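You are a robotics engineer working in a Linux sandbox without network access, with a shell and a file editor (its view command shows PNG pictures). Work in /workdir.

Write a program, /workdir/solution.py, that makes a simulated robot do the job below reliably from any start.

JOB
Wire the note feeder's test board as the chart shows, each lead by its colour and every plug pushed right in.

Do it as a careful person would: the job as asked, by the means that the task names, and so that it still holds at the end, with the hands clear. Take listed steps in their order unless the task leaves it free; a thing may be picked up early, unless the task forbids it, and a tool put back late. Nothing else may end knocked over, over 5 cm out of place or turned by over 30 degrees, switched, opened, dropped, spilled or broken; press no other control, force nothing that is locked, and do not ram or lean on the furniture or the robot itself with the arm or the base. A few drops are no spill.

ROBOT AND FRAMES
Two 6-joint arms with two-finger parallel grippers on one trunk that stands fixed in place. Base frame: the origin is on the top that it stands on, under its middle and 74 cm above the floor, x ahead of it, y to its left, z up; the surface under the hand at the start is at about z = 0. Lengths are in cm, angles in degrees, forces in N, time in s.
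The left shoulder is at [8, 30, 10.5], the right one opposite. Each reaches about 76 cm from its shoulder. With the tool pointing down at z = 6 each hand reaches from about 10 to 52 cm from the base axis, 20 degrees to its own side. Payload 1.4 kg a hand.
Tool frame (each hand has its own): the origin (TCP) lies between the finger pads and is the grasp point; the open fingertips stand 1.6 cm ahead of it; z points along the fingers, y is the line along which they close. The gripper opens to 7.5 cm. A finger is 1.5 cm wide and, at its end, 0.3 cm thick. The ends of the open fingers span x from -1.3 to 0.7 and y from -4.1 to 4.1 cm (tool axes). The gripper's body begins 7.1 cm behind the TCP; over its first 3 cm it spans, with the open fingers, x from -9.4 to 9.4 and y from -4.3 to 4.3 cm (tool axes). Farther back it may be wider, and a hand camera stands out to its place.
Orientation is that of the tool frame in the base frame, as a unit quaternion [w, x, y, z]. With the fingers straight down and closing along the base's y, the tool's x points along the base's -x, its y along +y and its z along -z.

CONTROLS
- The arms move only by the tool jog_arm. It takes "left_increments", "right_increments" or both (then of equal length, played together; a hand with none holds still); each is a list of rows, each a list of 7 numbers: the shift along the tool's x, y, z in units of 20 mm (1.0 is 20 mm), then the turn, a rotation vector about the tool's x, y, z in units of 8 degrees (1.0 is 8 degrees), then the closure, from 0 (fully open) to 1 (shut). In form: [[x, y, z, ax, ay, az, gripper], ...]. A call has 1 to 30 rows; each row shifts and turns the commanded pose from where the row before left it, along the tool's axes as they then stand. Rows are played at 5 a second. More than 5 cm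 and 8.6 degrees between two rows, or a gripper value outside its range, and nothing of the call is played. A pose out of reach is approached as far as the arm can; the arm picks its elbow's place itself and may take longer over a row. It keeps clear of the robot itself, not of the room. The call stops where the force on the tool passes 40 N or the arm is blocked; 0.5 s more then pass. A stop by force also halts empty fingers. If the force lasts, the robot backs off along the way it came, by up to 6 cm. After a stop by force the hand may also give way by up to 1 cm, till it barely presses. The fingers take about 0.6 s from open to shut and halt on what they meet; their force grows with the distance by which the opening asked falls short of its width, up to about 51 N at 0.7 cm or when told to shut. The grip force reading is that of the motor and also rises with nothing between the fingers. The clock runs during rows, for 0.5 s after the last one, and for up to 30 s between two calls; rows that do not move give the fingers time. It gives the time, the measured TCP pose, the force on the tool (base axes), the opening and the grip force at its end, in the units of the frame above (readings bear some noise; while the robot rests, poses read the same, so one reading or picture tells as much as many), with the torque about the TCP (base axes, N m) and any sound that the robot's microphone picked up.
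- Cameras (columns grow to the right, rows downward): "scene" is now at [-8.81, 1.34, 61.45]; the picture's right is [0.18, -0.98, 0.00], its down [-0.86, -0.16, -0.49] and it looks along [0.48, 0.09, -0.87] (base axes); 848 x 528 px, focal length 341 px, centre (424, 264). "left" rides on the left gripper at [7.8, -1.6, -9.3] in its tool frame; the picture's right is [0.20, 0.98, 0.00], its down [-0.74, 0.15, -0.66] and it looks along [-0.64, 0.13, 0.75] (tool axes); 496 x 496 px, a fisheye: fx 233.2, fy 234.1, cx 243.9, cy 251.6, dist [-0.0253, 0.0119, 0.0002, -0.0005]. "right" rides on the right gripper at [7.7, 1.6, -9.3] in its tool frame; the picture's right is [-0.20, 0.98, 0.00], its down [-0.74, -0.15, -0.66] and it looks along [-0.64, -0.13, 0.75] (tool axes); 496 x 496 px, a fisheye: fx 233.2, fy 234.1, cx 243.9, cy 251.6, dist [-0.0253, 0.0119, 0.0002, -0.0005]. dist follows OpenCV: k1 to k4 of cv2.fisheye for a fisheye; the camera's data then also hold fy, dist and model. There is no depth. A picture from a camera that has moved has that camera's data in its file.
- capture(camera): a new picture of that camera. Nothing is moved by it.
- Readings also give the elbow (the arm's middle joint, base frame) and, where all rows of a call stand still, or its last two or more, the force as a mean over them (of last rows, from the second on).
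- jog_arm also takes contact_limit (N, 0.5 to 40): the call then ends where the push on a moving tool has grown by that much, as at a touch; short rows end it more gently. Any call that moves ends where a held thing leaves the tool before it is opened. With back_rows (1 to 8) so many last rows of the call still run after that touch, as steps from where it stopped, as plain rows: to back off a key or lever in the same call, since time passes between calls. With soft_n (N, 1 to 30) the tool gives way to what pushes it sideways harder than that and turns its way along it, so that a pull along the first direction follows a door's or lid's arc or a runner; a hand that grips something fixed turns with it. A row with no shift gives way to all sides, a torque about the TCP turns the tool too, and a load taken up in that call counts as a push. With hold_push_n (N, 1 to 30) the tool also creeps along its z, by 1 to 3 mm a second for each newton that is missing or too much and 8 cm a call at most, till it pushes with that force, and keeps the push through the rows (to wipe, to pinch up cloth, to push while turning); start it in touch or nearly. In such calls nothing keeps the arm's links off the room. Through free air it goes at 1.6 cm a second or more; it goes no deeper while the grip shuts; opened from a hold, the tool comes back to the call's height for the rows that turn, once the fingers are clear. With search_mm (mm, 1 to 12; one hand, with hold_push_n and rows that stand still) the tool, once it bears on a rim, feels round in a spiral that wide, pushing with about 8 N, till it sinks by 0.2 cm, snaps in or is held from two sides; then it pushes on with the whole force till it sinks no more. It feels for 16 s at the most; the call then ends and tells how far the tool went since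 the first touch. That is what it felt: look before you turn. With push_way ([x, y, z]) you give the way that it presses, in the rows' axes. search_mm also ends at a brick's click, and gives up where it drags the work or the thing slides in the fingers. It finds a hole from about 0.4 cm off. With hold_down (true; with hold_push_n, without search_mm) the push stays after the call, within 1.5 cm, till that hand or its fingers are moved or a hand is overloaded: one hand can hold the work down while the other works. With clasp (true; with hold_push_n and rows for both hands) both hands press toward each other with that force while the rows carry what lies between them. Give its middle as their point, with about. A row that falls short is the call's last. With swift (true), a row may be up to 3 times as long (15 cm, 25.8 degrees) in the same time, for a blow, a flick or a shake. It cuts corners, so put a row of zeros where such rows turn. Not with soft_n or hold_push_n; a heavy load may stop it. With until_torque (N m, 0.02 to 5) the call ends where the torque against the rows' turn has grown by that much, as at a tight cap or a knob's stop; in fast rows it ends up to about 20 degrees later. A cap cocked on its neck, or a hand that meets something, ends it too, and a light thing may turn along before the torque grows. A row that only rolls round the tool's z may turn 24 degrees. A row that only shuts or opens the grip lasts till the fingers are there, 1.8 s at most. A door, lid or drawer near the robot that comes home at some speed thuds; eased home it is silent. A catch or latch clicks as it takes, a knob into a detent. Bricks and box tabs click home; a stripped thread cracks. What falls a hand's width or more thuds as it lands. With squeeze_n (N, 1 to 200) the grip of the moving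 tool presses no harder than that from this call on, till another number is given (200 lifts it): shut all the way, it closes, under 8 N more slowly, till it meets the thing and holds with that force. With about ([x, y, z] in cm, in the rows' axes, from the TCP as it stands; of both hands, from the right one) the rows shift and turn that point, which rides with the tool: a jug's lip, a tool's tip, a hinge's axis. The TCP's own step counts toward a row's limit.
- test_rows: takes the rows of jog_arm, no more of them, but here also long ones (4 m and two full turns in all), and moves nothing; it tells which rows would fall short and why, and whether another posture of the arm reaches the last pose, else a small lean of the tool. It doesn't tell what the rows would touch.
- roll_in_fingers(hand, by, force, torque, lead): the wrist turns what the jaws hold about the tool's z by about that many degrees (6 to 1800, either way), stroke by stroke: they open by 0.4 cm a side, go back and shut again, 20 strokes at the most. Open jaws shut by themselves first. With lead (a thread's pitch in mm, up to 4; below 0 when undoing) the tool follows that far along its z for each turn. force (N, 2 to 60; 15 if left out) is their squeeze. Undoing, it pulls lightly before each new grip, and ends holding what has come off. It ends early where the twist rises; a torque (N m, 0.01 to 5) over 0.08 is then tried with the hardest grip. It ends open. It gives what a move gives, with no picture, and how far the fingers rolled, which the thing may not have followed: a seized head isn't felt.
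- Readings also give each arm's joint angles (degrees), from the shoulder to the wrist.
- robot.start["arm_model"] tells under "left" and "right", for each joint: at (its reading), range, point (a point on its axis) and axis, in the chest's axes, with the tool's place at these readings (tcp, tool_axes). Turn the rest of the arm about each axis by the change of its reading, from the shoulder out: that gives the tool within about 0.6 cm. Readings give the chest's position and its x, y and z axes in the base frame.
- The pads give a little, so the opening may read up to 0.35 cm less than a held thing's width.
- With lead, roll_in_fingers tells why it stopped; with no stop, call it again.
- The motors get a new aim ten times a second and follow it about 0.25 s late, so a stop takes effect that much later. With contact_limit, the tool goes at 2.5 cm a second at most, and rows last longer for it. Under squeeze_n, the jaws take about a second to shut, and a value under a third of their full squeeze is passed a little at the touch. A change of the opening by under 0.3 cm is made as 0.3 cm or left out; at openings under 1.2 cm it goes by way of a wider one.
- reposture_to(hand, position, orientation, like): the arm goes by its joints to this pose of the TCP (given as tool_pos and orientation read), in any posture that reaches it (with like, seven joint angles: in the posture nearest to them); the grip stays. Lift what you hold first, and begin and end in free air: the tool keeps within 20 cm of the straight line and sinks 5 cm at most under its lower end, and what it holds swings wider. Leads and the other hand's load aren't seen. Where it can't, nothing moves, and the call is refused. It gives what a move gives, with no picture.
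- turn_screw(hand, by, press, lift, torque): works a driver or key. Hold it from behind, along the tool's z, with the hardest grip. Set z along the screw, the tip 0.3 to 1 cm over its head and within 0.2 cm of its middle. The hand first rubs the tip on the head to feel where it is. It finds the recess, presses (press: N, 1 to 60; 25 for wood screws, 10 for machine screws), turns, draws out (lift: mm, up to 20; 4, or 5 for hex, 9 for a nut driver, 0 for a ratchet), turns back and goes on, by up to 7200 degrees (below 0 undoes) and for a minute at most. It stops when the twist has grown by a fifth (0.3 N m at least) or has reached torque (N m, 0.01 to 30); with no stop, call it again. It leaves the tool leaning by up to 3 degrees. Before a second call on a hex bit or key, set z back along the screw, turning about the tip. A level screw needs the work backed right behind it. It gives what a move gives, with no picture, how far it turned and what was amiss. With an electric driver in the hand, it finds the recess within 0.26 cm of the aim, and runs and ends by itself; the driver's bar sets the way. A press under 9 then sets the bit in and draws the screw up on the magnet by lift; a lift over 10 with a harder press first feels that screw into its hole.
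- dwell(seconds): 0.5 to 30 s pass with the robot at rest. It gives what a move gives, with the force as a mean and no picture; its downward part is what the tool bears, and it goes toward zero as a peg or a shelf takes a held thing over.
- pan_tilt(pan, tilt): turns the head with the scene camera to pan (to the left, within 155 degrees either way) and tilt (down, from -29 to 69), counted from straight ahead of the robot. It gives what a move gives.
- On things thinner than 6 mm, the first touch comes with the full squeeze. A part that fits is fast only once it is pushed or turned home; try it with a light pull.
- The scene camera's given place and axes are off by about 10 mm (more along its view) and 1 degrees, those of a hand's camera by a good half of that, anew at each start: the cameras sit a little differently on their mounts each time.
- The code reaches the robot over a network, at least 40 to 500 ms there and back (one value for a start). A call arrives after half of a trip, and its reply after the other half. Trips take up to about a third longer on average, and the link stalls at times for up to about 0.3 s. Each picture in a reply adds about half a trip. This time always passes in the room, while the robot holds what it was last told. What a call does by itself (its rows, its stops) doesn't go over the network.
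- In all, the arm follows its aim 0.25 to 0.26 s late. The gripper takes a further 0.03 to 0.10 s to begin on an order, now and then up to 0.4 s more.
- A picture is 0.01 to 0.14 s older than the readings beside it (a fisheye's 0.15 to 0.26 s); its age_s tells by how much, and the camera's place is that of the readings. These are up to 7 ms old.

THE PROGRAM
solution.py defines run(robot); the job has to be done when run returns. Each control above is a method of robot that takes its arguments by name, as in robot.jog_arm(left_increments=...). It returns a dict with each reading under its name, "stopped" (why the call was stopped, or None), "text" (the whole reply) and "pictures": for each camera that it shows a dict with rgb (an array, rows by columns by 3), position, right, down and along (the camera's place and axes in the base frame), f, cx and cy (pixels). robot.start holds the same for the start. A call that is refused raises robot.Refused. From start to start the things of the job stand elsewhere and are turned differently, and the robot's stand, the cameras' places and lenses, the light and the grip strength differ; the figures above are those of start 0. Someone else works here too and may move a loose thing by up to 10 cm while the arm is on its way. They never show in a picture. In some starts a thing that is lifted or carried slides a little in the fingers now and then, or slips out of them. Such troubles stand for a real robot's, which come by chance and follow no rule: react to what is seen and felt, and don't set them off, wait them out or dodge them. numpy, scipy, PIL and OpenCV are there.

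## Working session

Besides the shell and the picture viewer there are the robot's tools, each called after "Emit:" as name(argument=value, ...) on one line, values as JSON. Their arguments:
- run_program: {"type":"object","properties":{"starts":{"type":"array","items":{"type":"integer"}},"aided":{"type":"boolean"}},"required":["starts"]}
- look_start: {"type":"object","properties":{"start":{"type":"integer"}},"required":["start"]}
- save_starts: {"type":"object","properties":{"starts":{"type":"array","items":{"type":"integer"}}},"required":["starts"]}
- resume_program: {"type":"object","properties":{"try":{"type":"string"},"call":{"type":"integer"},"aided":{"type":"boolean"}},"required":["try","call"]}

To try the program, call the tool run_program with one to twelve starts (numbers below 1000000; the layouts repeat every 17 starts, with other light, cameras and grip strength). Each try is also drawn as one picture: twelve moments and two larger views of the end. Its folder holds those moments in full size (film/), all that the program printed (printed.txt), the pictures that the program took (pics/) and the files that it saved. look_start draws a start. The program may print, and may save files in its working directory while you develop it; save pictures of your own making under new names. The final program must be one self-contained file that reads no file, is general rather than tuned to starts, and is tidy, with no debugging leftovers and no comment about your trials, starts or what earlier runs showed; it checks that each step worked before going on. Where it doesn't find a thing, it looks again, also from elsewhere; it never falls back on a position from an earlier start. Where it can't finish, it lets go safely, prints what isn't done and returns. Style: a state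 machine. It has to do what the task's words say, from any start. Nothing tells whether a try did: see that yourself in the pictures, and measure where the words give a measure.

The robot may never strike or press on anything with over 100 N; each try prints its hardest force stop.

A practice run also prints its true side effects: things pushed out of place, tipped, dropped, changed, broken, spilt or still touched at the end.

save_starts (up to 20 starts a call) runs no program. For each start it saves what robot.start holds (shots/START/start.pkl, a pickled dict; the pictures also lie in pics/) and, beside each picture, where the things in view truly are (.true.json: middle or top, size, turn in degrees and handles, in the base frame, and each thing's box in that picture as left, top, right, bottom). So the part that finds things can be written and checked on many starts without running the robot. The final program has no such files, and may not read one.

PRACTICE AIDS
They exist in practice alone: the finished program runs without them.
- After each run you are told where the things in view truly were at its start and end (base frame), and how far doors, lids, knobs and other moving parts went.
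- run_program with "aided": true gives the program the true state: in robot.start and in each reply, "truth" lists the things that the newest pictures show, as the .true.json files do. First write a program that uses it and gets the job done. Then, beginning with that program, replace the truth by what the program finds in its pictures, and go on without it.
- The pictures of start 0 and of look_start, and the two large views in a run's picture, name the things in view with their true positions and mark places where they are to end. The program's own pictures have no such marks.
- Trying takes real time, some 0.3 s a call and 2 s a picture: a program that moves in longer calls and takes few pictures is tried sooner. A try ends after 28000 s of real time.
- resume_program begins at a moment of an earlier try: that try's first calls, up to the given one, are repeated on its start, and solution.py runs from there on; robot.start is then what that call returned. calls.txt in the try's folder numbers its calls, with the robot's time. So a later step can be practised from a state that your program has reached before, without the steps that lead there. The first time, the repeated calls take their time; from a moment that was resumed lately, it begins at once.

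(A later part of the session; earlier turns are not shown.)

```bash
cd /workdir; cat src/g_job.py
```

```text
# ----------------------------------------------------------------------------------- the job

def top_grasp(way, lean, pitch=0.0):
    """A plug with this pitch across the tips of a leaning hand, its pin toward the camera (way 1) or not (way -1)."""
    axis = np.array([way * cosd(lean - pitch), 0, sind(lean - pitch)])
    return Plug(np.array([-0.1, 0, 0.95 + 0.5 * abs(sind(lean))]) + 0.8 * axis, axis)


def from_above(plug, way, roll, grasp, back):
    """The tool pose so far back from this grasp of a lying plug, rolled about the plug by so many degrees."""
    closing = turn(plug.axis * math.radians(roll)) @ unit(np.cross(plug.axis, way * UP))
    return holding(grasp, plug.centre, plug.axis, closing, back)


def pin_is_free(grasp):
    """Whether a hand that holds a plug like this leaves the other hand room to take the pin."""
    return grasp.axis[2] > sind(-5 if grasp.axis[0] < 0 else -17)


REAR_GRASP = Plug((0.19, 0, 1.2), (cosd(62), 0, sind(62)))
PIN_GRASP = Plug((0.42, 0, 3.28), (-sind(10), 0, -cosd(10)))


def from_behind(plug, up, back=0.0, grasp=REAR_GRASP):
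    """The tool pose so far back from this grasp of a clamped plug, with the camera on that side of it."""
    return holding(grasp, plug.centre, plug.axis, np.cross(plug.axis, up), back)


PICK_OPENING = 2.1
BODY_WIDTHS = (0.85, 1.3)                         # readings of a hand that has shut on a plug's body ...
PIN_WIDTHS = (0.1, 0.6)                           # ... and on its pin
PIN_LENGTH = PLUG_TIP - PLUG_FACE
PIN_MIDDLE = PLUG_FACE + PIN_LENGTH / 2
PLAIN = 0.15                                      # a clamped plug that is matched less well is not as believed
HOME_GAP = 0.6                                    # a plug that is seen higher over its block has come loose
CLEAR_HEIGHT = 23.0                               # an empty hand that has risen so far is out of the cords
HANGING_HEIGHT = 53.0                             # a lead that hangs from so high passes over the arches
FIRM_PUSH = 30                                    # N
PATIENCE = 5                                      # after more setbacks than this a plug is left till later
MOST_ALARMS, MOST_RETAKES, MOST_SETBACKS, MOST_STEPS = 3, 3, 40, 500

# Places to search for plugs, in the board's frame.
SEARCH_PLACES = [(30, 3), (-30, 8), (42, 8), (0, 0), (28, -10), (-26, -6), (13, 0), (-13, 0), (28, 17),
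                 (-40, 14), (46, -6), (0, 14), (0, -14), (-42, -2), (-26, 20), (56, 6), (42, 22)]

# Where to aim the pin in turn, from the hole's middle: away from the camera, and sideways.
PECKS = [(0, 0), (0, 0), (-0.1, 0), (0.1, 0), (-0.2, 0), (0, 0.1), (0, -0.1), (0.2, 0)]


class Job:
    """The state machine: each state is a method that returns the next one.

    survey, calibrate and plan come once.  Each plug then goes through find, pick, present, clamp,
    regrasp, approach, insert, seat, release and review.  rake and fetch move a plug that lies badly,
    and realign turns one back that has swung in the right hand.
    A plug that has not snapped home, or may have popped out, gets a check and perhaps a retake.
    A setback leads to recover.
    """

    def __init__(self, robot):
        self.robot = robot
        self.left, self.right = Arm(robot, "left"), Arm(robot, "right")
        self.room = None
        self.wiring = {}                          # colour: its two sockets
        self.lying = {}                           # colour: its loose plugs as last seen
        self.todo = None                          # colours, one entry for each plug still to go in
        self.alarms = dict.fromkeys(SOCKETS, 0)   # how often a cord was seen in the way at each socket
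        self.retakes = dict.fromkeys(SOCKETS, 0)  # how often the plug in each socket was taken hold of again
        self.home = set()                         # sockets whose plugs have snapped home
        self.unchecked = []                       # sockets to look at because a plug was heard to pop out
        self.failures = 0                         # setbacks with the plug in work
        self.again = None                         # the state to try again with the plug still in the hand
        self.colour = self.socket = None          # the plug in work and where it is to go
        self.plug = None                          # its pose in the world while it is clamped or stands
        self.trailing = None                      # where the lead's other plug lies, if that is loose too
        self.station = None                       # centre, axis and upward side of the plug at the handover
        self.closing = None                       # the line along which the left hand closes at the socket
        self.sides_tried = []                     # the lines along which it has closed there before
        self.hole = None                          # the socket's middle as the left camera sees it

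    def run(self):
        state, setbacks = self.survey, 0
        for _ in range(MOST_STEPS):
            note("STATE", state.__name__, self.colour, self.socket, "call", self.robot.n, "t", self.robot.clock)  #D
            checkpoint(self, state)  #D
            try:
                state = state()
            except (Setback, self.robot.Refused) as trouble:
                print(f"{state.__name__}: {trouble}")
                note("SETBACK", state.__name__, trouble)  #D
                state, setbacks, self.failures = self.recover, setbacks + 1, self.failures + 1
            if state is None or setbacks > MOST_SETBACKS:
                break
        self.finish()

    # ---- things that many states do

    def other(self, arm):
        return self.right if arm is self.left else self.left

    def park(self, arm, withdraw=False):
        """Take the hand out of the way, unless it is there; with withdraw it first opens and draws back."""
        q = arm.chain.home + (0, -0.3, 0.15, 0, 0, 0)
        q[0] = math.radians(55 if arm is self.left else 0) * arm.chain.axes[0, 2]
        if self.room is None:
            arm.go(q)
        elif np.abs(arm.q - q).max() > 0.1:
            if withdraw:
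                arm.let_go()
            self.room.travel(arm, q, speed=20.0, rest=0)

    def keeper(self):
        """The hand that holds the plug, if one does."""
        return next((arm for arm in (self.left, self.right) if arm.holds), None)

    def heard(self, sound):
        """Whether this sound has been heard since it was last asked about."""
        heard = sound in self.left.sounds | self.right.sounds
        for arm in (self.left, self.right):
            arm.sounds.discard(sound)
        return heard

    def chance(self):
        """A random cost that grows with the setbacks, so that a step is not tried the same way for ever."""
        return RANDOM.uniform(0, self.failures)

    def sight(self, arm, plug, screens=(), least=-math.inf):
        """What is known of the plug after another look with this hand's camera, which must show it so plainly."""
        seen = observe(arm.look(), self.colour, plug, screens)
        if seen is None or seen.quality < least:
            raise Setback(f"the {arm.name} camera does not show the {self.colour} plug where it was")
        note("    belief", arm.name, seen.centre, seen.axis, "truth", true_plug(self, seen))  #D
        return seen

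    def take_body(self, arm, plug):
        """Shut the hand on the body of this plug."""
        opening = arm.opening
        arm.grip(0.0)
        width = arm.width
        if not BODY_WIDTHS[0] < width < BODY_WIDTHS[1]:
            arm.grip(opening)
            raise Setback(f"the {arm.name} hand shut to {width:.1f} cm, not on a plug's body")
        arm.load = plug.into(*arm.pose()).loosen(0.12, 4).loosen(0.5, 10, np.array([0.0, 1, 0]))
        arm.load.between_pads()

    def check_load(self, arm):
        """See that the plug is still in the fingers, and how it sits; gives the picture."""
        arm.wait()
        if not BODY_WIDTHS[0] < arm.width < BODY_WIDTHS[1]:
            raise Setback(f"the {self.colour} plug is no longer in the {arm.name} hand")
        view = arm.look()
        slips = (0.1, 3), (0.5, 15 if arm.load.axis[2] > 0.7 else 3)
        beliefs = [arm.load.copy().loosen(*slip).between_pads() for slip in slips]
        near, wide = (observe(view, self.colour, belief.out_of(*arm.pose())) for belief in beliefs)
        seen = wide if near is None or wide and wide.quality > max(1.5 * near.quality, 0.14) else near
        if seen is None:
            raise Setback(f"the {self.colour} plug is not seen in the {arm.name} hand")
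        arm.load = seen.into(*arm.pose())
        note("    load", arm.load.centre, yaw_of(arm.load.axis[[0, 2]]), arm.load.axis[1], "width", arm.width, "quality", near and near.quality, wide and wide.quality)  #D
        return view

    def crowding(self, place, reach):
        """How far the other loose leads come within reach of this place."""
        points = [plug.at(along) for colour in set(self.todo) - {self.colour}
                  for plug in self.lying.get(colour, []) for along in (1.5, 0, -1.5, -5, -9, -13)]
        return max([0.0] + [reach - math.dist(place, point) for point in points])

    # ---- getting to know the place

    def survey(self):
        """Read the chart and find the board with the head's camera, which turns till it has a good view."""
        for arm in (self.left, self.right):
            arm.opening = 4.0
            self.park(arm)
        best = 0.2
        for pan, tilt in ((25, 50), (15, 55), (35, 45), (0, 50), (25, 62), (-25, 50)):
            self.robot.pan_tilt(pan=pan, tilt=tilt)
            view = View(self.robot.capture(camera="scene")["pictures"]["scene"])
            chart = read_chart(view)
            board, score = locate_board(view, np.array([32.0, 15, 0]), 45, range(-180, 0, 3))
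            if chart and score > best:
                best, (self.wiring, foot) = score, chart
                self.room = Room(board, foot, (self.left, self.right))
            if best > 0.45:
                break
        if self.room is None:
            raise Setback("the chart and the board are not both seen")
        return self.calibrate

    def calibrate(self):
        """Look at the sockets from many postures with each hand, and fit the arms' errors to them."""
        room = self.room
        for arm, u, count in ((self.left, 0, 14), (self.right, 6, 12)):
            self.park(self.other(arm))
            arm.errors = np.zeros_like(arm.errors)
            postures, _ = room.viewpoints(arm, room.board.point(u, 0, BLOCK_TOP), 17, 33)
            if len(postures) < count:
                raise Setback(f"the {arm.name} hand has no view of the board")
            chosen = [postures[0]]
            while len(chosen) < count:
                apart = np.linalg.norm((postures[:, None] - chosen) * (2, 1, 1, 1, 1.5, 0.7), axis=2).min(1)
                chosen.append(postures[apart.argmax()])
            views = []
            while chosen:
                room.travel(arm, chosen.pop(np.abs(chosen - arm.q).max(1).argmin()), rest=3)
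                views.append(arm.look())
            seen_before = room.board.centre
            room.board = fit_arm(arm, views, room.board, arm is self.left)
            room.chart.centre += room.board.centre - seen_before
        return self.plan

    def look_over(self, place):
        """Look down on this place from a new viewpoint, with a hand that can; gives the loose plugs by colour."""
        room = self.room
        for steepness, arm in itertools.product((0.9, 0.7), (self.left, self.right)):
            postures, sights = room.viewpoints(arm, place, 19, 29 if room.board.beyond(place) > 0 else 36)
            good = np.linalg.norm(arm.camera_pose(postures)[0] - arm.camera_pose(arm.q)[0], axis=1) > 6
            if (good & (sights[:, 2] < -steepness)).any():
                break
        else:
            return {}
        self.park(self.other(arm))
        over_edge = np.maximum(0, sights @ (place - room.board.centre) / 20 + 0.15)
        costs = np.abs(postures - arm.q).max(1) / 15 + sights[:, 2] + 0.3 * over_edge - good
        room.travel(arm, postures[costs.argmin()], rest=3)
        view, found = arm.look(), {}
        room.follow_board(view)
        for colour in set(self.todo or self.wiring):
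            plugs = [plug.loosen(1.0, 0, unit(plug.centre - view.p)) for plug in spot_plugs(view, colour, room)]
            if plugs:
                found[colour] = plugs
        note("  look_over", arm.name, place, view.tag, {c: [(p.centre.round(1).tolist(), round(float(p.quality), 2)) for p in found[c]] for c in found})  #D
        return found

    def plan(self):
        """See where the leads lie, and order the work: the inner sockets from the back, then the outer ones."""
        for u, v in SEARCH_PLACES:
            if len(self.lying) < len(self.wiring):
                self.lying = self.look_over(self.room.board.point(u, v)) | self.lying
        ends = {colour: min(SOCKETS[name] for name in names) for colour, names in self.wiring.items()}
        self.todo = sorted(2 * list(ends), key=lambda colour: (abs(ends[colour][0]), -ends[colour][1], ends[colour]))
        restrict(self)  #D
        note("  plan", self.todo)  #D
        return self.find

    # ---- picking a plug up

    def find(self):
        """Look for the next plug, first where it was last; one that keeps failing is left till later."""
        if self.failures > PATIENCE:
            self.todo, self.failures = sorted(self.todo, key=self.todo[0].__eq__), 0
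        self.colour = self.todo[0]
        anchor = self.room.leash = self.room.anchor(self.colour)
        places = [self.room.board.point(u, v) for u, v in SEARCH_PLACES]
        if self.colour in self.lying:
            last = at_height(np.mean([plug.centre for plug in self.lying[self.colour]], 0), 0)
            places = [last] + sorted(places, key=lambda place: math.dist(place, last))
        for place in places:
            if anchor is None or math.dist(place, anchor) < CORD_LENGTH + 8:
                if self.confirm(self.look_over(place).get(self.colour)):
                    return self.pick
        raise Setback(f"no loose {self.colour} plug is to be seen")

    def confirm(self, plugs):
        """Whether some of these plugs are seen alike from another viewpoint too, which a cord in the air is not."""
        for _ in range(3):
            if not plugs:
                break
            alike = [plug for plug in plugs for old in self.lying.get(self.colour, [])
                     if math.dist(plug.centre, old.centre) < 1.6 and plug.axis @ old.axis > 0.7]
            self.lying[self.colour] = alike[:2 if self.room.leash is None else 1] or plugs
            if alike:
                return True
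            plugs = self.look_over(plugs[0].centre).get(self.colour)
        return False

    def grasps(self, arm, plug, ways=(1, -1), rolls=(0, -22, 22)):
        """The ways in which this hand can take the plug from above, as (cost, way, roll, grasp)."""
< truncated lines 279-542 >
...np.linalg.norm):
            turned = turn(0.35 * offset[:3]) @ R
            pose = plug.centre + 2 * offset[3:] - turned @ right.load.centre, turned
            behind = from_behind(right.load.out_of(*pose), turned[:, 1])
            if self.fits(left, *behind, 5, 10, REAR_GRASP) and self.fits(right, *pose, 4, 4):
                note("    turned", offset)  #D
                self.room.travel(right, right.posture(*pose), speed=8.0, rest=3)
                self.plug = right.load.out_of(*right.pose()).loosen(0.4, 4)
                return self.regrasp
        raise Setback("the right hand cannot hold the plug out to the left one")

    # ---- plugging in

    def upright(self, tip, grasp=None, back=0.0):
        """The left hand's pose with the held pin pointing down at this point."""
        return holding(grasp or self.left.load, tip + PLUG_TIP * UP, -UP, self.closing, back)

    def choose_side(self, hole, grasp, far_end):
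        """Choose from which side the left hand works at this socket: with room, a view of the hole, and the
        cord's far end away from the camera, which must not come under an arch."""
        room, left, options = self.room, self.left, []
        cord = at_height(far_end - hole, 0) / max(1.0, math.dist(far_end, hole))
        for yaw in range(0, 360, 10):
            self.closing = np.cross(heading(yaw), UP)
            deep = left.solve(*self.upright(hole - PIN_LENGTH * UP, grasp), margin=12)
            high = left.solve(*self.upright(hole + 4 * UP, grasp), margin=3)
            if deep is not None and high is not None and room.cord_slack(left, high, left.load) > 0:
                p, R = left.pose(deep)
                points = p + hand_points(2.4) @ R.T
                gap = min(room.clearance(points, but=self.socket).min(), (room.fixed_clearance(points).min() - 2) / 3)
                camera = left.camera_pose(deep)[0]
                sight = np.linspace(hole, camera + PIN_LENGTH * UP, 20)[3:]
                score = (min(gap, 1.0) + 3 * min(room.clearance(sight, but=self.socket).min(), 1.0)
                         + 0.3 * min(room.cord_slack(left, np.linspace(left.q, high, 20), left.load).min(), 0.0)
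                         - 0.5 * heading(yaw) @ cord + min(left.chain.margin(high), 16) / 20
                         + 0.6 * min(room.headroom(camera) - 2.5, 0.0)
                         - sum(ramp(self.closing @ tried, 0.7, 0.9) for tried in self.sides_tried))
                if gap > 0.3:
                    options.append((score, self.closing))
        if not options:
            raise Setback(f"the left hand cannot get at socket {self.socket}")
        self.closing = max(options, key=lambda option: option[0])[1]

    def approach(self):
        """Bring the pin over its socket: from above the arches, or in low so that a loose end stays on the table."""
        room, left = self.room, self.left
        self.socket = self.first_socket()
        hole = room.board.socket(self.socket)
        if room.leash is None:
            spot = self.free_spot(hole)
            self.choose_side(hole, left.load, spot)
            self.lay_out(spot, hole, np.cross(UP, self.closing))
            entries = [hole + 9 * unit(at_height(spot - hole, 0)) + 4.5 * UP]
        else:
            self.choose_side(hole, left.load, room.leash)
            entries = [at_height(hole, z) for z in range(22, 11, -2) if math.dist(left.pose()[0][:2], hole[:2]) > 10]
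        self.sides_tried.append(self.closing)
        for tip in entries:
            q = left.solve(*self.upright(tip), margin=3)
            if q is not None and room.cord_slack(left, q, left.load) > 0.5:
                room.travel(left, q, speed=10.0, rest=0)
                break
        note("  approach", yaw_of(np.cross(UP, self.closing)) - room.board.yaw, np.degrees(left.posture(*self.upright(hole + 4 * UP))))  #D
        room.travel(left, left.posture(*self.upright(hole + 4 * UP)), speed=10.0, rest=3)
        return self.insert

    def insert(self):
        """Touch the block beside the socket, see from there where the hole is, and set the pin into it."""
        left, board = self.left, self.room.board
        view = self.check_load(left)
        if self.room.follow_board(view):
            raise Setback("the board has been moved")
        rings = self.room.rings(view, board)
        if self.socket not in rings:
            raise Setback(f"socket {self.socket} is not seen where it was")
        hole = self.hole = view.hit(rings[self.socket], BLOCK_TOP)
        note("    hole", hole - board.socket(self.socket))  #D
        if math.dist(hole, board.socket(self.socket)) > 0.45:
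            self.room.board = board.fitted(view, rings)
        away = unit(at_height(hole - view.p, 0))
        aim = hole + board.axes @ (math.copysign(0.8, away @ board.axes[:, 0]), 0.4 * away @ board.axes[:, 1], 0)
        if self.peck(aim) > 0.4:
            raise Setback(f"the pin met nothing beside socket {self.socket}")
        drift = self.see_miss(level=True) - (aim - hole)
        for along, across in PECKS:
            aim = hole + along * away + across * np.cross(UP, away) - drift
            if self.peck(aim) > 0.25:
                if self.alarms[self.socket] < MOST_ALARMS and self.cord_in_way():
                    self.alarms[self.socket] += 1
                    raise Setback(f"a cord lies under the plug at socket {self.socket}")
                return self.seat
            drift += 0.55 * (self.see_miss() - (aim - hole) - drift)
        raise Setback(f"the pin does not enter socket {self.socket}")

    def peck(self, aim):
        """Lower the pin lightly on this point, each joint coming the same way each time; gives how deep it got."""
        left = self.left
        high, low, deep = (left.need(*self.upright(aim + z * UP)) for z in (1.6, 0.6, -0.4))
        way = np.where(deep - high > math.radians(-0.2), 1, -1)
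        lag = way * (JOINT_FRICTION + JOINT_PLAY)
        start = low - way * np.maximum(abs(low - high), math.radians(1.3))
        path = [high - lag, start - lag, start - lag, low + lag, deep + lag, deep + lag + left.give(deep, -2.5 * UP)]
        if not left.follow(path, speed=3.0, rest=2):
            raise Setback(f"the left arm was stopped over socket {self.socket}")
        note("    peck", aim - self.hole, "depth", BLOCK_TOP - left.place(left.load.tip)[2], left.force, "truth", true_tip(self))  #D
        return BLOCK_TOP - left.place(left.load.tip)[2]

    def see_miss(self, level=False):
        """By how much the pin, standing on the block, is seen to miss the hole; level takes its length from that."""
        left = self.left
        view = left.look()
        seen = observe(view, self.colour, left.load.copy().loosen(0.1, 3).out_of(*left.pose()))
        if seen is None or seen.axis[2] > -cosd(9):
            raise Setback("the plug is not seen upright over its socket")
        tip, ring = view.hit(view.project(seen.tip), BLOCK_TOP), find_ring(view, self.hole, 0.4)
        if level:
            seen.centre += tip - seen.tip
            left.load = seen.into(*left.pose())
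        note("    miss", tip - (self.hole if ring is None else view.hit(ring, BLOCK_TOP)), ring is not None, "tilt", np.degrees(seen.axis[:2]), "truth", true_tip(self))  #D
        return tip - (self.hole if ring is None else view.hit(ring, BLOCK_TOP))

    def cord_in_way(self):
        """Whether a loose cord, which is thin unlike a shadow, runs so near the socket that the plug would pinch it."""
        view = self.left.look()
        facing = yaw_of(view.p - self.hole)
        arc = self.hole + 1.05 * np.array([[heading(facing + angle) for angle in range(-135, 136, 5)]])
        hues = [view.sample(view.hue(colour), arc)[0] for colour in set(self.todo)]
        note("    cord", view.tag, np.array([ndimage.white_tophat(hue, 9)[3:-3].max() for hue in hues]))  #D
        return any(ndimage.white_tophat(hue, 9)[3:-3].max() > 0.85 for hue in hues)

    def push(self):
        """Push the held plug down, a little harder row by row, and ease off."""
        left = self.left
        hole = at_height(left.place(left.load.tip), BLOCK_TOP)
        mouth = left.need(*self.upright(hole))
        for force in range(6, 46, 4):
            depth = min(BLOCK_TOP - left.place(left.load.tip)[2] + 0.3, PIN_LENGTH + 0.1)
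            q = left.need(*self.upright(hole - depth * UP))
            moved = left.follow([left.lead(q, mouth) + left.give(q, -force * UP)], speed=3.0)
            note("    push", force, moved, left.place(left.load.tip) - hole, left.force, left.sounds)  #D
            if not moved or left.force[2] > FIRM_PUSH:
                break
        left.reset_aim()
        note("    eased", left.place(left.load.tip) - hole, left.force)  #D

    def seat(self):
        """Push the plug till it is heard to snap home, letting it right itself between the pushes."""
        left = self.left
        self.push()
        self.room.seated[self.socket], self.sides_tried = self.todo.pop(0), []
        if self.trailing is not None:
            self.lying[self.colour] = [Plug(self.hole + 21 * unit(self.trailing - self.hole), UP)]
        with contextlib.suppress(Setback):        # if the plug is not gripped again, check sees what became of it
            for _ in range(3):
                if "snap" in left.sounds:
                    break
                plug = Plug(left.place(left.load.centre), -UP)
                left.grip(1.8)
                left.look()  #D
                note("    truth", true_tip(self))  #D
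                self.take_body(left, plug)
                self.push()
        left.let_go()
        left.look()  #D
        note("    released", left.sounds, true_tip(self))  #D
        if self.heard("snap"):
            self.home.add(self.socket)
            self.failures = 0
        return self.release

    def release(self):
        """Rise out of the cords; one that has looped over the gripper's rail holds the hand down and is tipped off."""
        left = self.left
        p, R = left.pose()
        ahead = unit(at_height(R[:, 0], 0))
        for tip in (0, 15, 30, -15, 45):
            with contextlib.suppress(Setback):
                if tip:
                    note("!! shed", tip)  #D
                    left.slide(p + tip / 8 * ahead, turn(math.radians(tip) * np.cross(ahead, UP)) @ R)
                left.rise(CLEAR_HEIGHT)
                return self.review
        raise Setback("a cord is caught on the left hand")

    # ---- plugs that are not home

    def review(self):
        """Choose what comes next: a look at a socket that is in doubt, the next plug, or the end."""
        if self.heard("pop"):
            self.unchecked = list(self.room.seated)
        proud = [name for name in self.room.seated if name not in self.home and self.retakes[name] < MOST_RETAKES]
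        self.unchecked = [name for name in self.unchecked if name in self.home]
        if not proud and not self.unchecked:
            return self.find if self.todo else None
        self.socket = (proud or self.unchecked).pop()
        self.colour, self.hole = self.room.seated[self.socket], self.room.board.socket(self.socket)
        self.room.leash = self.trailing = None
        return self.check

    def unseat(self):
        """Put the socket in work back on the list."""
        self.todo.insert(0, self.room.seated.pop(self.socket))
        self.lying[self.colour] = [Plug(self.hole, UP)]
        self.room.leash = self.room.anchor(self.colour)

    def standing(self, view):
        """The plug that this view shows standing in the socket in work, or None."""
        block = self.hole + box((-1, 1), (-1, 1), (-2, -0.15))
        belief = Plug(self.hole + (PLUG_FACE + 0.3) * UP, -UP, 0.06, 1).loosen(0.4, 0, UP)
        plug = observe(view, self.colour, belief, [block])
        return plug if plug and plug.quality > 0.18 else None

    def check(self):
        """Look at the socket from several sides; a proud plug is pushed again, one that is gone is sought."""
        left, self.plug = self.left, None
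        self.park(self.right)
        for q in self.room.viewpoints(left, self.hole, 17, 30, steepest=0.82)[0][:5]:
            self.room.travel(left, q, rest=3)
            view = left.look()
            self.plug = self.standing(view)
            note("    check", view.tag, self.socket, self.plug and (self.plug.at(PLUG_FACE) - self.hole, self.plug.quality), "truth", true_tip(self))  #D
            if self.plug:
                if self.plug.at(PLUG_FACE)[2] > BLOCK_TOP + HOME_GAP:
                    self.home.discard(self.socket)
                break
            if self.room.follow_board(view):
                self.hole = self.room.board.socket(self.socket)
                return self.check
            if find_ring(view, self.hole, 0.5, least=0.85) is not None:
                self.home.discard(self.socket)
                break
        if self.socket in self.home:
            return self.review
        if self.plug is None:
            self.unseat()
            raise Setback(f"no plug is seen standing in socket {self.socket}")
        self.retakes[self.socket] += 1
        return self.retake

    def retake(self):
        """Take hold again of a plug that stands part way in."""
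        left, plug = self.left, self.plug
        self.choose_side(self.hole, REAR_GRASP, self.hole)
        left.opening = 2.4
        self.room.travel(left, left.posture(*self.upright(plug.tip, REAR_GRASP, 4.0)), rest=3)
        for back in (1.5, 0.0):
            plug = self.sight(left, plug.loosen(0.08, 1))
            left.settle(*self.upright(plug.tip, REAR_GRASP, back), within=0.12)
        self.take_body(left, plug)
        self.unseat()
        self.again = self.approach
        return self.seat

    # ---- when a step has failed, and at the end

    def clear_hands(self, keeper=None):
        for arm in (self.right, self.left):
            if arm is not keeper:
                self.park(arm, withdraw=True)

    def recover(self):
        """Part the hands; try the step again with the plug in hand, or lay it down and begin anew."""
        for arm in (self.left, self.right):
            arm.wait()
        keeper = self.keeper()
        self.clear_hands(keeper)
        if keeper is None:
            return self.survey if self.todo is None else self.review
        keeper.rise(CORD_TOP + 2)
        return self.again if self.failures % 2 else self.fetch

    def finish(self):
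        """Leave the hands empty and clear, and tell what is not done."""
        for step in (self.recover, self.fetch, self.clear_hands):
            try:
                step()
            except (Setback, self.robot.Refused) as trouble:
                print(f"finish: {trouble}")
        missing = [name for name in SOCKETS if name not in self.home]
        print(f"Not done: no plug has snapped home at {', '.join(missing)}." if missing else "All eight plugs are in.")


def run(robot):
    Job(robot).run()
```

```bash
cd /workdir; sed -n 276,545p src/g_job.py
```

```text
    def grasps(self, arm, plug, ways=(1, -1), rolls=(0, -22, 22)):
        """The ways in which this hand can take the plug from above, as (cost, way, roll, grasp)."""
        pitch = math.degrees(math.asin(plug.axis[2]))
        for way, roll, lean in itertools.product(ways, rolls, (-30, -22, -12, 0, 8, 16, 24, 31)):
            grasp = top_grasp(way, lean, pitch)
            postures = [arm.solve(*from_above(plug, way, roll, grasp, back), margin=0.5) for back in (-0.4, 4.5)]
            if all(q is not None for q in postures):
                points, tips = arm.outline(postures[0], PICK_OPENING), hand_points(PICK_OPENING)[:, 2] > 0
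                points[tips, 2] = points[tips, 2].clip(plug.at(-0.8)[2] + 0.3)
                room = self.room.clearance(points).min()
                if room > -0.4:
                    detour = arm is self.right or not pin_is_free(grasp)
                    end_on = max(0.0, unit(grasp.centre - arm.mount[0]) @ grasp.axis - 0.8)
                    awkward = abs(lean - 6 - pitch / 4) / 12 + 0.4 * way + abs(roll) / 15 + 15 * end_on
                    strained = max(0.0, 4 - arm.chain.margin(np.array(postures)).min())
                    hooked = max(0.0, 1 - self.room.headroom(arm.camera_pose(postures[0])[0]))
                    yield awkward + (strained + hooked) / 2 + 5 * max(0.0, 0.7 - room) + 10 * detour, way, roll, grasp

    def first_socket(self):
        """The socket for the plug in work: of its lead's free ones, the left one or the back one."""
        free = [name for name in self.wiring[self.colour] if name not in self.room.seated]
        return min(free, key=lambda name: SOCKETS[name][0] - SOCKETS[name][1])

    def curls_back(self, plug):
        """Whether, with this plug seated first, the cord's own bend would draw the other one toward the board."""
        side = SOCKETS[self.first_socket()][0]
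        return any(side * np.cross(plug.axis, other.centre - plug.centre)[2] > 0 for other in self.lying[self.colour])

    def pick(self):
        """Take the plug across its body; the right hand only fetches what the left cannot reach."""
        plugs = self.lying[self.colour]
        burdens = [self.crowding(plug.at(-0.8), 2.5) + 2.5 * self.curls_back(plug) for plug in plugs]
        options = [(cost + burden + self.chance(), arm, plug, *how) for arm in (self.left, self.right)
                   for plug, burden in zip(plugs, burdens) for cost, *how in self.grasps(arm, plug)]
        cost, *best = min(options, key=lambda option: option[0], default=[math.inf])
        at_edge = -2 < self.room.board.beyond(plugs[0].centre) < 2.5
        if at_edge and self.room.leash is not None and cost > 4 - self.chance() and any(self.sweeps()):
            return self.rake
        if not options:
            raise Setback(f"neither hand can get at the {self.colour} plug")
        arm, plug, way, roll, grasp = best
        note("  pick", arm.name, plug.centre, plug.axis, way, roll, yaw_of(grasp.axis[[0, 2]]), "cost", cost, self.curls_back(plug))  #D
        rest = [other.centre for other in plugs if other is not plug] + [plug.at(-8)]
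        self.trailing = rest[0] if self.room.leash is None else None
        self.park(self.other(arm))
        for hand in (self.left, self.right):
            hand.reset_aim()
        arm.opening = PICK_OPENING
        self.room.travel(arm, arm.posture(*from_above(plug, way, roll, grasp, 4.5)), rest=3)
        for back in (1.8, 0.9):
            plug = self.room.rest_on_ground(self.sight(arm, plug.loosen(0.25, 4)))
            grasp = min(self.grasps(arm, plug, [way], [roll]), key=lambda option: option[0], default=[grasp])[-1]
            arm.settle(*from_above(plug, way, roll, grasp, back), within=0.2)
        arm.slide(*from_above(plug, way, roll, grasp, -0.3))
        note("    down", arm.pose()[0] - from_above(plug, way, roll, grasp, 0)[0], arm.force)  #D
        self.take_body(arm, plug)
        self.again = self.present if arm is self.left else self.fetch
        arm.withdraw(4.0)
        self.check_load(arm)
        return self.again

    def sweeps(self):
        """The strokes with which the left hand can sweep the plug off the board's edge, as lists of joint vectors."""
        left, board = self.left, self.room.board
        place = board.local(self.lying[self.colour][0].centre)[:2]
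        across = (np.abs(place) - BOARD_HALF).argmax()
        outward = np.sign(place[across]) * board.axes[:, across]
        edge = board.point(*place) + (0.9 - board.beyond(board.point(*place))) * outward
        stroke = [edge + out * outward + z * UP for out, z in ((0, 7.5), (0, 4.5), (0, 1.9), (2.5, 1.9), (5.5, 1.9))]
        for lean, along in itertools.product((0.3, 0.1, -0.1), (1, -1)):
            path = [left.solve(p, frame(-UP - lean * outward, along * np.cross(UP, outward))) for p in stroke]
            if all(q is not None for q in path):
                if self.room.fixed_clearance(left.outline(np.array(path), 0.0)).min() > 1.5:
                    yield path

    def rake(self):
        """Sweep a plug that lies at the board's edge out onto the table, with the shut fingers."""
        left, path = self.left, min(self.sweeps(), key=lambda _: self.chance())
        self.park(self.right)
        left.opening = 0.0
        self.room.travel(left, path[0])
        left.settle(*left.pose(path[1]))
        left.follow([left.lead(q, last) for last, q in zip(path[1:], path[2:])], speed=4.0)
        left.look()  #D
        left.rise(10)
        left.opening, self.failures = PICK_OPENING, self.failures + 1
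        return self.find

    def fetch(self):
        """Lay the held plug on a free spot of the table, where the left hand can take it well."""
        arm, room = self.keeper(), self.room
        if arm is None:
            return self.find
        load = arm.load
        height = max(FINGER_APEX[2], load.tip[2], load.rear[2]) + 0.7

        def cost(spot):
            return (self.crowding(spot, 8) + abs(math.dist(spot, self.left.base) - 36) / 3
                    + math.dist(spot, arm.pose()[0]) / 10 + self.chance())

        turns = [frame(-UP, heading(yaw)) for yaw in range(0, 360, 30)]
        for spot in sorted((room.board.point(u, v) for u in (-32, -26, 26, 32) for v in range(-10, 15, 4)), key=cost):
            for R in sorted(turns, key=lambda R: (self.left.base - spot) @ R @ load.axis):
                low, high = (arm.solve(at_height(spot, z), R, margin=5) for z in (height, height + 7))
                if low is None or high is None:
                    continue
                if room.gap(arm, high) > 1.5 and room.cord_slack(arm, high, load) > -1:
                    room.travel(arm, high, speed=10.0)
                    arm.go(low, speed=6.0)
                    self.lying[self.colour] = [load.out_of(*arm.pose())]
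                    arm.let_go()
                    return self.find
        if self.failures > PATIENCE:
            arm.let_go()
        raise Setback("there is no free spot to lay the plug down")

    # ---- carrying

    def lifted(self, place, height, camera=None):
        """A posture with the left hand so high over this place, its camera turned as nearly that way as may be."""
        base = self.left.base
        inward, radius = yaw_of(base - place), min(math.dist(base[:2], place[:2]), 68 - height / 3)
        roll = 70 if camera is None else np.clip((yaw_of(camera) - inward + 180) % 360 - 180, -95, 95)
        return self.left.aloft(at_height(base - radius * heading(inward), height), frame(-UP, heading(inward + roll)))

    def free_spot(self, hole):
        """A place on the table beside the board for the loose end of a lead that goes into this socket."""
        board = self.room.board
        side = np.sign(board.local(hole)[0])

        def cost(spot):
            return (self.crowding(spot, 10) + 0.5 * max(0.0, abs(math.dist(spot, self.left.base) - 35) - 5)
                    + 0.1 * abs(board.local(spot)[1] - 6))

        spots = [at_height(hole, 0) + 23 * side * heading(board.yaw + angle) for angle in range(-30, 31, 5)]
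        return min(spots, key=cost)

    def lay_out(self, spot, hole, camera=None):
        """Lift the whole lead, lower its loose end on the spot, and draw it straight toward the hole."""
        left, inward = self.left, unit(at_height(hole - spot, 0))
        note("  swing", self.trailing, spot, self.room.board.local(spot))  #D
        self.room.travel(left, self.lifted(self.trailing, 25))
        left.go(self.lifted(self.trailing, HANGING_HEIGHT), rest=2)
        left.go(self.lifted(spot, HANGING_HEIGHT, camera), rest=8)
        via = [self.lifted(spot, height, camera) for height in (40, 28)]
        left.go(self.lifted(spot + 8 * inward, 20, camera), via, speed=8.0)
        self.trailing = spot

    # ---- taking the plug again from behind

    def handover_poses(self, centre, axis, up):
        """Tool poses at the handover: left showing the pin, left from behind, right on the pin."""
        side = np.cross(up, axis)
        return (holding(self.left.load, centre, axis, -np.sign(self.left.load.axis[0]) * side),
                holding(REAR_GRASP, centre, axis, -side), holding(PIN_GRASP, centre, axis, up))

    def fits(self, arm, p, R, back, spare, grasp=None):
        """Whether the hand reaches this pose from so far back, with degrees to spare, room, and a slack cord."""
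        near, far = arm.solve(p, R, margin=spare), arm.solve(p - back * R[:, 2], R, margin=spare / 2)
        if near is None or far is None:
            return False
        return self.room.gap(arm, near) >= 2 and self.room.cord_slack(arm, near, grasp) >= 0

    def handover_fits(self, *station):
        showing, behind, clamping = self.handover_poses(*station)
        return (self.fits(self.left, *showing, 5, 4) and self.fits(self.left, *behind, 5, 10, REAR_GRASP)
                and self.fits(self.right, *clamping, 8, 12))

    def present(self):
        """Hold the pin out to the right hand."""
        room, left = self.room, self.left
        if not pin_is_free(left.load):
            return self.fetch
        if room.leash is None and room.board.local(self.trailing)[0] < BOARD_HALF[0]:
            hole = room.board.socket("MOTOR +")
            self.lay_out(self.free_spot(hole), hole)
        wish = np.minimum(room.board.point(26, 5, 20), (33, math.inf, math.inf))
        if room.leash is not None:
            wish = at_height(room.leash + 14 * unit(at_height(wish - room.leash, 0)), 24)
            if at_height(left.pose()[0] - room.leash, 0) @ (wish - room.leash) < 0:
                room.travel(left, self.lifted(room.leash, 26, left.base - room.leash), speed=12.0, rest=0)
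        for offset in sorted(RANDOM.normal(0, 1.3, (1200, 5)), key=np.linalg.norm):
            centre = wish + offset[:3] * (5, 5, 2)
            axis = heading(yaw_of(centre - left.base) - 57 + 10 * offset[3])
            up = turn(axis * math.radians(48 + 8 * offset[4])) @ UP
            if self.handover_fits(centre, axis, up):
                self.station = centre, axis, up
                note("  station", centre, yaw_of(axis), up, offset)  #D
                room.travel(left, left.posture(*self.handover_poses(*self.station)[0]), speed=10.0, rest=3)
                return self.clamp
        return self.fetch

    def clamp(self):
        """Take the pin with the right hand."""
        left, right = self.left, self.right
        self.check_load(left)
        if not pin_is_free(left.load):
            return self.fetch
        held = left.load.out_of(*left.pose())
        closing = np.cross(left.pose()[1][:, 1], held.axis)
        closing *= np.sign(closing @ self.station[2])
        plug = held.copy().loosen(0.3, 2)
        note("    left belief", plug.centre, plug.axis, "truth", true_plug(self, plug))  #D

        def pose(back):
            return holding(PIN_GRASP, plug.centre, plug.axis, closing, back)

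        right.opening = 2.2
        far = next((back for back in (8, 6) if right.solve(*pose(back)) is not None), 4.5)
        self.room.travel(right, right.posture(*pose(far)), speed=18.0, rest=0)
        for back in (4.0, 1.8):
            right.settle(*pose(back), within=0.3)
            plug = observe(right.look(), self.colour, plug.loosen(0.08, 1), left.solids()) or plug
            note("    right belief", plug.centre, plug.axis)  #D
        back = 0.0
        for _ in range(3):
            right.grip(1.6)
            right.settle(*pose(back))
            right.look()  #D
            right.grip(0.0)
            note("    clamped", right.width, right.force, left.force)  #D
            if PIN_WIDTHS[0] < right.width < PIN_WIDTHS[1]:
                right.load = PIN_GRASP.copy()
                self.plug = held.loosen(0.2, 4).square_to(right.pose()[1][:, 1])
                return self.regrasp
            back += 0.5 if right.width > PIN_WIDTHS[1] else -0.35
        right.grip(2.2)
        raise Setback("the right hand does not get hold of the pin")

    def regrasp(self):
        """Let go with the left hand and take the body again from behind."""
        left, right, plug = self.left, self.right, self.plug.copy()
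        up = frame(plug.axis, right.pose()[1][:, 1])[:, 0]
        left.let_go(2.8, 5.0)
        self.again = self.realign
        for grasp, back in ((top_grasp(1, 20), 4.5), (REAR_GRASP, 4.0), (REAR_GRASP, 1.5)):
            if grasp is not REAR_GRASP and left.solve(*from_behind(plug, up, back, grasp)) is None:
                continue
            if back > 3:
                self.room.travel(left, left.posture(*from_behind(plug, up, back, grasp)), rest=3)
            else:
                left.settle(*from_behind(plug, up, back, grasp), within=0.2)
            plug = self.sight(left, plug.loosen(0.1, 2).square_to(up), right.solids(), least=PLAIN)
        left.settle(*from_behind(plug, up))
        self.take_body(left, plug)
        self.again = self.approach
        self.park(right, withdraw=True)
        self.check_load(left)
        return self.approach

    def realign(self):
        """See how the plug has swung about its pin, and turn the right hand till the left one can get behind it."""
        left, right = self.left, self.right
        p, R = right.pose()
        self.room.travel(left, left.posture(*from_behind(self.plug, R[:, 1], 4.0)), rest=3)
        view, pin = left.look(), self.plug.at(PIN_MIDDLE)
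        axes = [unit(self.plug.axis + R @ (x, y, 0)) for x in np.linspace(-1, 1, 9) for y in (-0.3, 0, 0.3)]
        guesses = [Plug(pin - PIN_MIDDLE * axis, axis, 0.6, 8) for axis in axes]
        matches = [observe(view, self.colour, guess, right.solids()) for guess in guesses]
        plug = max(filter(None, matches), key=lambda match: match.quality, default=None)
        if plug is None or plug.quality < PLAIN:
            raise Setback(f"the {self.colour} plug is not seen in the right hand")
        right.load = plug.into(p, R)
        note("    swung", right.load.centre, right.load.axis, plug.quality)  #D
        self.park(left, withdraw=True)
        for offset in sorted(RANDOM.normal(0, 1, (1500, 6)), key=np.linalg.norm):
            turned = turn(0.35 * offset[:3]) @ R
            pose = plug.centre + 2 * offset[3:] - turned @ right.load.centre, turned
            behind = from_behind(right.load.out_of(*pose), turned[:, 1])
```

```bash
cd /workdir; cat src/e_room.py; cat dev/pc.py
```

```text
# -------------------------------------------------------------------------- room and travel

# What stands on the board, as (u, v, half size along u, half size along v, top).
FIXTURES = ([(0, 0, *BOARD_HALF, BOARD_TOP), (-8.5, 8, 2.8, 1.7, 5), (7.6, 8, 3.4, 1.4, 6.1),
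             (-8.5, -7.9, 1.7, 1.3, 4.8), (8.5, -8, 1.4, 1.4, 4.8)]
            + [(u, v, *BLOCK_HALF, BLOCK_TOP) for u, v in BLOCKS])
FIXTURE_COLOURS = [("blue", "black"), ("yellow", "black"), ("red", "black"), ("black",)]
SEATED_TOP = 8.4
CORD_TOP = 12.0                                   # a cord rises straight from its plug up to here ...
ARCH_TOP, ARCH_SWAY, ARCH_BULGE = 19.0, 7.5, 2.5  # ... and with both plugs in it arches so high, aside and beyond them
LEASH = 21.0                                      # how far a cord may span between the bends at its two plugs


class Room:
    """What the hands have to keep clear of, and ways for them to travel."""

    def __init__(self, board, chart, arms):
        self.board, self.chart, self.arms = board, chart, arms
        self.posts = [(np.zeros(2), 6.0, 70.0)] + [(arm.base[:2], 7.0, 21.0) for arm in arms]
        self.seated = {}                          # socket name: colour of the plug in it
        self.leash = None                         # where the held plug's cord is anchored, if it is

    def fixed_clearance(self, points):
        """Distance from each point to the chart, the walls and the robot's posts."""
        u, v, z = np.moveaxis(self.chart.local(points), -1, 0)
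        gaps = [np.maximum(np.maximum(abs(u) - 22, 0.9 * (0.45 * z - v) - 1.5), z - 28), 17 - v, points[..., 1] - WALL]
        gaps += [np.maximum(np.linalg.norm(points[..., :2] - axis, axis=-1) - radius, z - top)
                 for axis, radius, top in self.posts]
        return np.min(gaps, 0)

    def clearance(self, points, cords=False, but=None):
        """Distance from each point to the nearest obstacle, but for the plug in one socket; with cords, those too."""
        size = (2, 2, CORD_TOP) if cords else (0.6, 0.6, SEATED_TOP)
        plugs = [(*SOCKETS[name], *size) for name in self.seated if name != but]
        u, v, z = np.moveaxis(self.board.local(points), -1, 0)
        gaps = [np.maximum(np.maximum(abs(u - bu) - du, abs(v - bv) - dv), z - top)
                for bu, bv, du, dv, top in FIXTURES + plugs]
        return np.min([z, self.fixed_clearance(points), *gaps], 0)

    def anchor(self, colour):
        """Where the cord of this colour rises from a seated plug, if it does."""
        sockets = [self.board.socket(name) for name, tint in self.seated.items() if tint == colour]
        return at_height(sockets[0], SEATED_TOP) if sockets else None

    def lookalikes(self, colour):
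        """The fixtures and seated plugs that have this colour too, as solids."""
        boxes = [np.add(fixture, (0, 0, 0.4, 0.4, 0)) for fixture, tints in zip(FIXTURES[1:], FIXTURE_COLOURS)
                 if colour in tints]
        boxes += [(*SOCKETS[name], 0.7, 0.7, SEATED_TOP) for name, tint in self.seated.items() if tint == colour]
        return [self.board.centre + box((u - du, u + du), (v - dv, v + dv), (BOARD_TOP, top)) @ self.board.axes.T
                for u, v, du, dv, top in boxes]

    def resting_place(self, eye, sight):
        """Where a plug seen along this line lies on the table, the board or a block; None if it is in their sides."""
        line = eye + np.outer((eye[2] - np.array([BLOCK_TOP, BOARD_TOP, 0]) - PLUG_RADIUS) / -sight[2], sight)
        level = 0 if self.board.beyond_blocks(line[0]) < 0 else 1 if self.board.beyond(line[1]) < 0 else 2
        return line[level] if self.clearance(np.linspace(eye, line[level], 40)).min() > 0.1 else None

    def may_lie_at(self, point, colour):
        """Whether a loose plug of this colour can be at this point."""
        anchor = self.anchor(colour)
        return (min(math.dist(point[:2], axis) for axis, _, _ in self.posts) > 11
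                and (anchor is None or 2.5 < math.dist(point[:2], anchor[:2]) < CORD_LENGTH + 2))

    def rest_on_ground(self, plug):
        """Take in that a plug whose front is seen about as low as it can lie does lie there."""
        place, radius = (PLUG_TIP, 0.15) if plug.axis[2] < -0.3 else (PLUG_FACE, PLUG_RADIUS)
        lowest = radius + (BOARD_TOP if self.board.beyond(plug.at(place)) < 0 else 0.0)
        return plug.learn(place, UP, lowest * UP, 0.1) if plug.at(place)[2] < lowest + 0.4 else plug

    def rings(self, view, board):
        """The empty sockets that this view shows about where they would be with this pose of the board."""
        return find_rings(view, board, RING_REACH, [name for name in SOCKETS if name not in self.seated])

    def follow_board(self, view):
        """Whether this view shows that the board has been moved; if so, its new pose is taken over.

        A part of the board can match in the wrong place, so the sockets have to bear the new pose out.
        """
        board = self.board
        seen, score = locate_board(view, board.centre, 13, board.yaw + np.arange(-30, 31, 1.5))
        _, unmoved = locate_board(view, board.centre, 0.6, board.yaw + np.arange(-1, 2))
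        note("    board", score, unmoved, seen and board.local(seen.centre))  #D
        if score > max(0.25, 1.05 * unmoved):
            rings = self.rings(view, seen)
            gain = len(rings) - len(self.rings(view, board))
            if gain > 0 or gain == 0 and score > max(0.35, 2 * unmoved):
                self.board = seen.fitted(view, rings)
                note("    moved", gain, board.local(self.board.centre))  #D
        return self.board is not board

    def cord_slack(self, arm, q, grasp):
        """By how much the cord of a plug in this grasp is neither taut nor wound round the fingers at q.

        From a plug that is held from behind, the cord leaves between the fingers on the side away from the camera.
        """
        if self.leash is None or grasp is None:
            return np.full(q.shape[:-1], math.inf)
        p, R = arm.pose(q)
        anchor = np.einsum("...i,...ij->...j", self.leash - p, R) - grasp.rear
        chord = anchor + 2 * R[..., 2, :] + 3 * grasp.axis
        bend = np.arccos(-unit(chord) @ grasp.axis)
        span = np.linalg.norm(chord, axis=-1) + 1.5 * (bend - np.sin(bend))
        unwound = 0.45 * np.abs(anchor[..., 1]) - anchor @ np.cross((0, 1, 0), grasp.axis) - 0.5
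        return np.minimum(LEASH - span, unwound if grasp.axis[2] > 0.7 else math.inf)

    def gap(self, arm, q, other_hand=None):
        """Distance of the hand from all else at q; other_hand is a search tree of that one's outline."""
        points = arm.outline(q)
        gaps = self.clearance(points, cords=True)
        if other_hand is not None:
            gaps = np.minimum(gaps, other_hand.query(points, distance_upper_bound=9)[0])
        return gaps.min(-1)

    def headroom(self, points):
        """Distance from each point to the spaces in which the cords of finished leads arch."""
        local, gaps = self.board.local(points), [np.full(points.shape[:-1], math.inf)]
        for colour in COLOURS:
            ends = np.array([SOCKETS[name] for name, tint in self.seated.items() if tint == colour])
            if len(ends) == 2:
                span = np.abs(ends[0] - ends[1])
                half = np.r_[np.maximum(span / 2 + ARCH_BULGE, ARCH_SWAY - span), ARCH_TOP]
                gaps.append((np.abs(local - np.r_[ends.mean(0), 0]) - half).max(-1))
        return np.min(gaps, 0)

    def route(self, arm, goal, gap, headroom):
        """Joint vectors by way of which the arm gets to goal with a slack cord and so much room, or None.

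        Near an end that has less room, less is asked; the arches count only if both ends are out of them.
        """
        other_hand = cKDTree(next(other for other in self.arms if other is not arm).outline())

        def leeway(q):
            return np.stack([self.gap(arm, q, other_hand), self.cord_slack(arm, q, arm.load),
                             self.headroom(arm.outline(q)).min(-1)], -1)

        ends = [(end, leeway(end)) for end in (arm.q, goal)]
        least = gap, 0.0, headroom if all(there[2] > -1.5 for _, there in ends) else -math.inf

        def free(q):
            wanted = np.min([np.abs(q - end).max(1, keepdims=True) / 0.1 + there for end, there in ends], 0)
            return (leeway(q) > np.minimum(wanted, least) - 0.3).all(1)

        def passable(a, b):
            return free(np.linspace(a, b, 3 + int(np.abs(b - a).max() / 0.05))).all()

        if passable(arm.q, goal):
            return []
        trees = [[[arm.q]], [[goal]]]             # the ways known from either end
        for spread in np.linspace(0.08, 0.45, 12):
            stops = RANDOM.normal(arm.q + RANDOM.uniform(0, 1, (400, 1)) * (goal - arm.q), spread)
            for stop in stops[(arm.chain.margin(stops) > 3) & free(stops)][:60]:
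                ways = [min(tree, key=lambda way: math.dist(way[-1], stop) + 0.15 * len(way)) for tree in trees]
                joined = [passable(way[-1], stop) for way in ways]
                if all(joined):
                    path = [*ways[0], stop, *ways[1][::-1]]
                    for i in range(len(path) - 2, 0, -1):
                        if passable(path[i - 1], path[i + 1]):
                            del path[i]
                    return path[1:-1]
                for tree, way in itertools.compress(zip(trees, ways), joined):
                    tree.append([*way, stop])
        return None

    def travel(self, arm, goal, **options):
        for gap, headroom in ((2.5, 1.0), (1.8, -2.0), (1.2, -math.inf)):
            via = self.route(arm, goal, gap, headroom)
            if via is not None:
                return arm.go(goal, via, **options)
        raise Setback(f"no free way for the {arm.name} arm")

    def viewpoints(self, arm, target, near, far, steepest=1.0):
        """Joint vectors that give the hand camera a free view of target, and the lines of sight."""
        low, high = np.radians([(-40, -40, 36, -40, 35, -112), (40, 75, 150, 84, 145, 112)])
        postures, sights = np.empty((0, 6)), np.empty((0, 3))
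        for _ in range(5):
            q = RANDOM.uniform(low, high, (50000, 6))
            q[:, 0] += math.radians(yaw_of(target - arm.base)) * arm.chain.axes[0, 2]
            p, R = arm.camera_pose(q)
            sight, distance = unit(target - p), np.linalg.norm(target - p, axis=1)
            local = np.einsum("ni,nij->nj", sight, R)
            good = (near < distance) & (distance < far) & (local[:, 1] < -0.25) & (local[:, 2] > cosd(42))
            good &= (-steepest < sight[:, 2]) & (sight[:, 2] < -0.55)
            q, sight = q[good][:400], sight[good][:400]
            good = (self.gap(arm, q) > 2.5) & (self.headroom(arm.outline(q)).min(-1) > 0) & (arm.chain.margin(q) > 3)
            postures, sights = np.vstack([postures, q[good]]), np.vstack([sights, sight[good]])
            if len(postures) > 20:
                break
        return postures, sights


"""pc.py run calls [-s scale -c cols -k crop]: pictures of these calls of a clean run"""
import sys,glob,os,argparse,numpy as np
from PIL import Image, ImageDraw
sys.path.insert(0,'/workdir/dev'); from mont import mont
def index(run):
    d=f'/workdir/runs/{run}'
    caps=[(int(c[0]),float(c[1])) for c in (l.split() for l in open(d+'/calls.txt')) if c[3]=='capture']
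    pics=sorted((int(os.path.basename(f).split('_')[0]),f) for f in glob.glob(d+'/pics/*.png')); pics=[p for p in pics if p[0]>0]
    assert len(caps)==len(pics),(len(caps),len(pics))
    return [(c,t,n,f) for (c,t),(n,f) in zip(caps,pics)]
if __name__=='__main__':
    ap=argparse.ArgumentParser(); ap.add_argument('run'); ap.add_argument('calls'); ap.add_argument('-c',type=int,default=4); ap.add_argument('-s',type=float,default=0.7); ap.add_argument('-k',default=None); ap.add_argument('-g',type=float,default=0.7); ap.add_argument('-m',default='left,right,scene'); ap.add_argument('-l',action='store_true')
    a=ap.parse_args(); want=set()
    for part in a.calls.split(','):
        lo,_,hi=part.partition('-'); want|=set(range(int(lo),int(hi or lo)+1))
    ims=[]; told=[]
    for c,t,n,f in index(a.run):
        cam=f.split('_')[-1][:-4]
        if c in want and cam in a.m:
            told.append(f'{c}@{t:.0f}{cam[0]}')
            if a.l: continue
            x=np.array(Image.open(f).convert('RGB'))/255.
            if cam!='scene': x=np.rot90(x,2)
            im=Image.fromarray((x**a.g*255).astype(np.uint8))
            if a.k: im=im.crop(eval(a.k))
            im=im.resize((int(im.width*a.s),int(im.height*a.s)),Image.LANCZOS)
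            ImageDraw.Draw(im).text((3,3),f'{c} {cam[0]} {t:.0f}s',fill=(255,255,0)); ims.append(np.array(im))
    if ims: mont(ims,cols=a.c,out='/tmp/m.png')
    print(' '.join(told))
```

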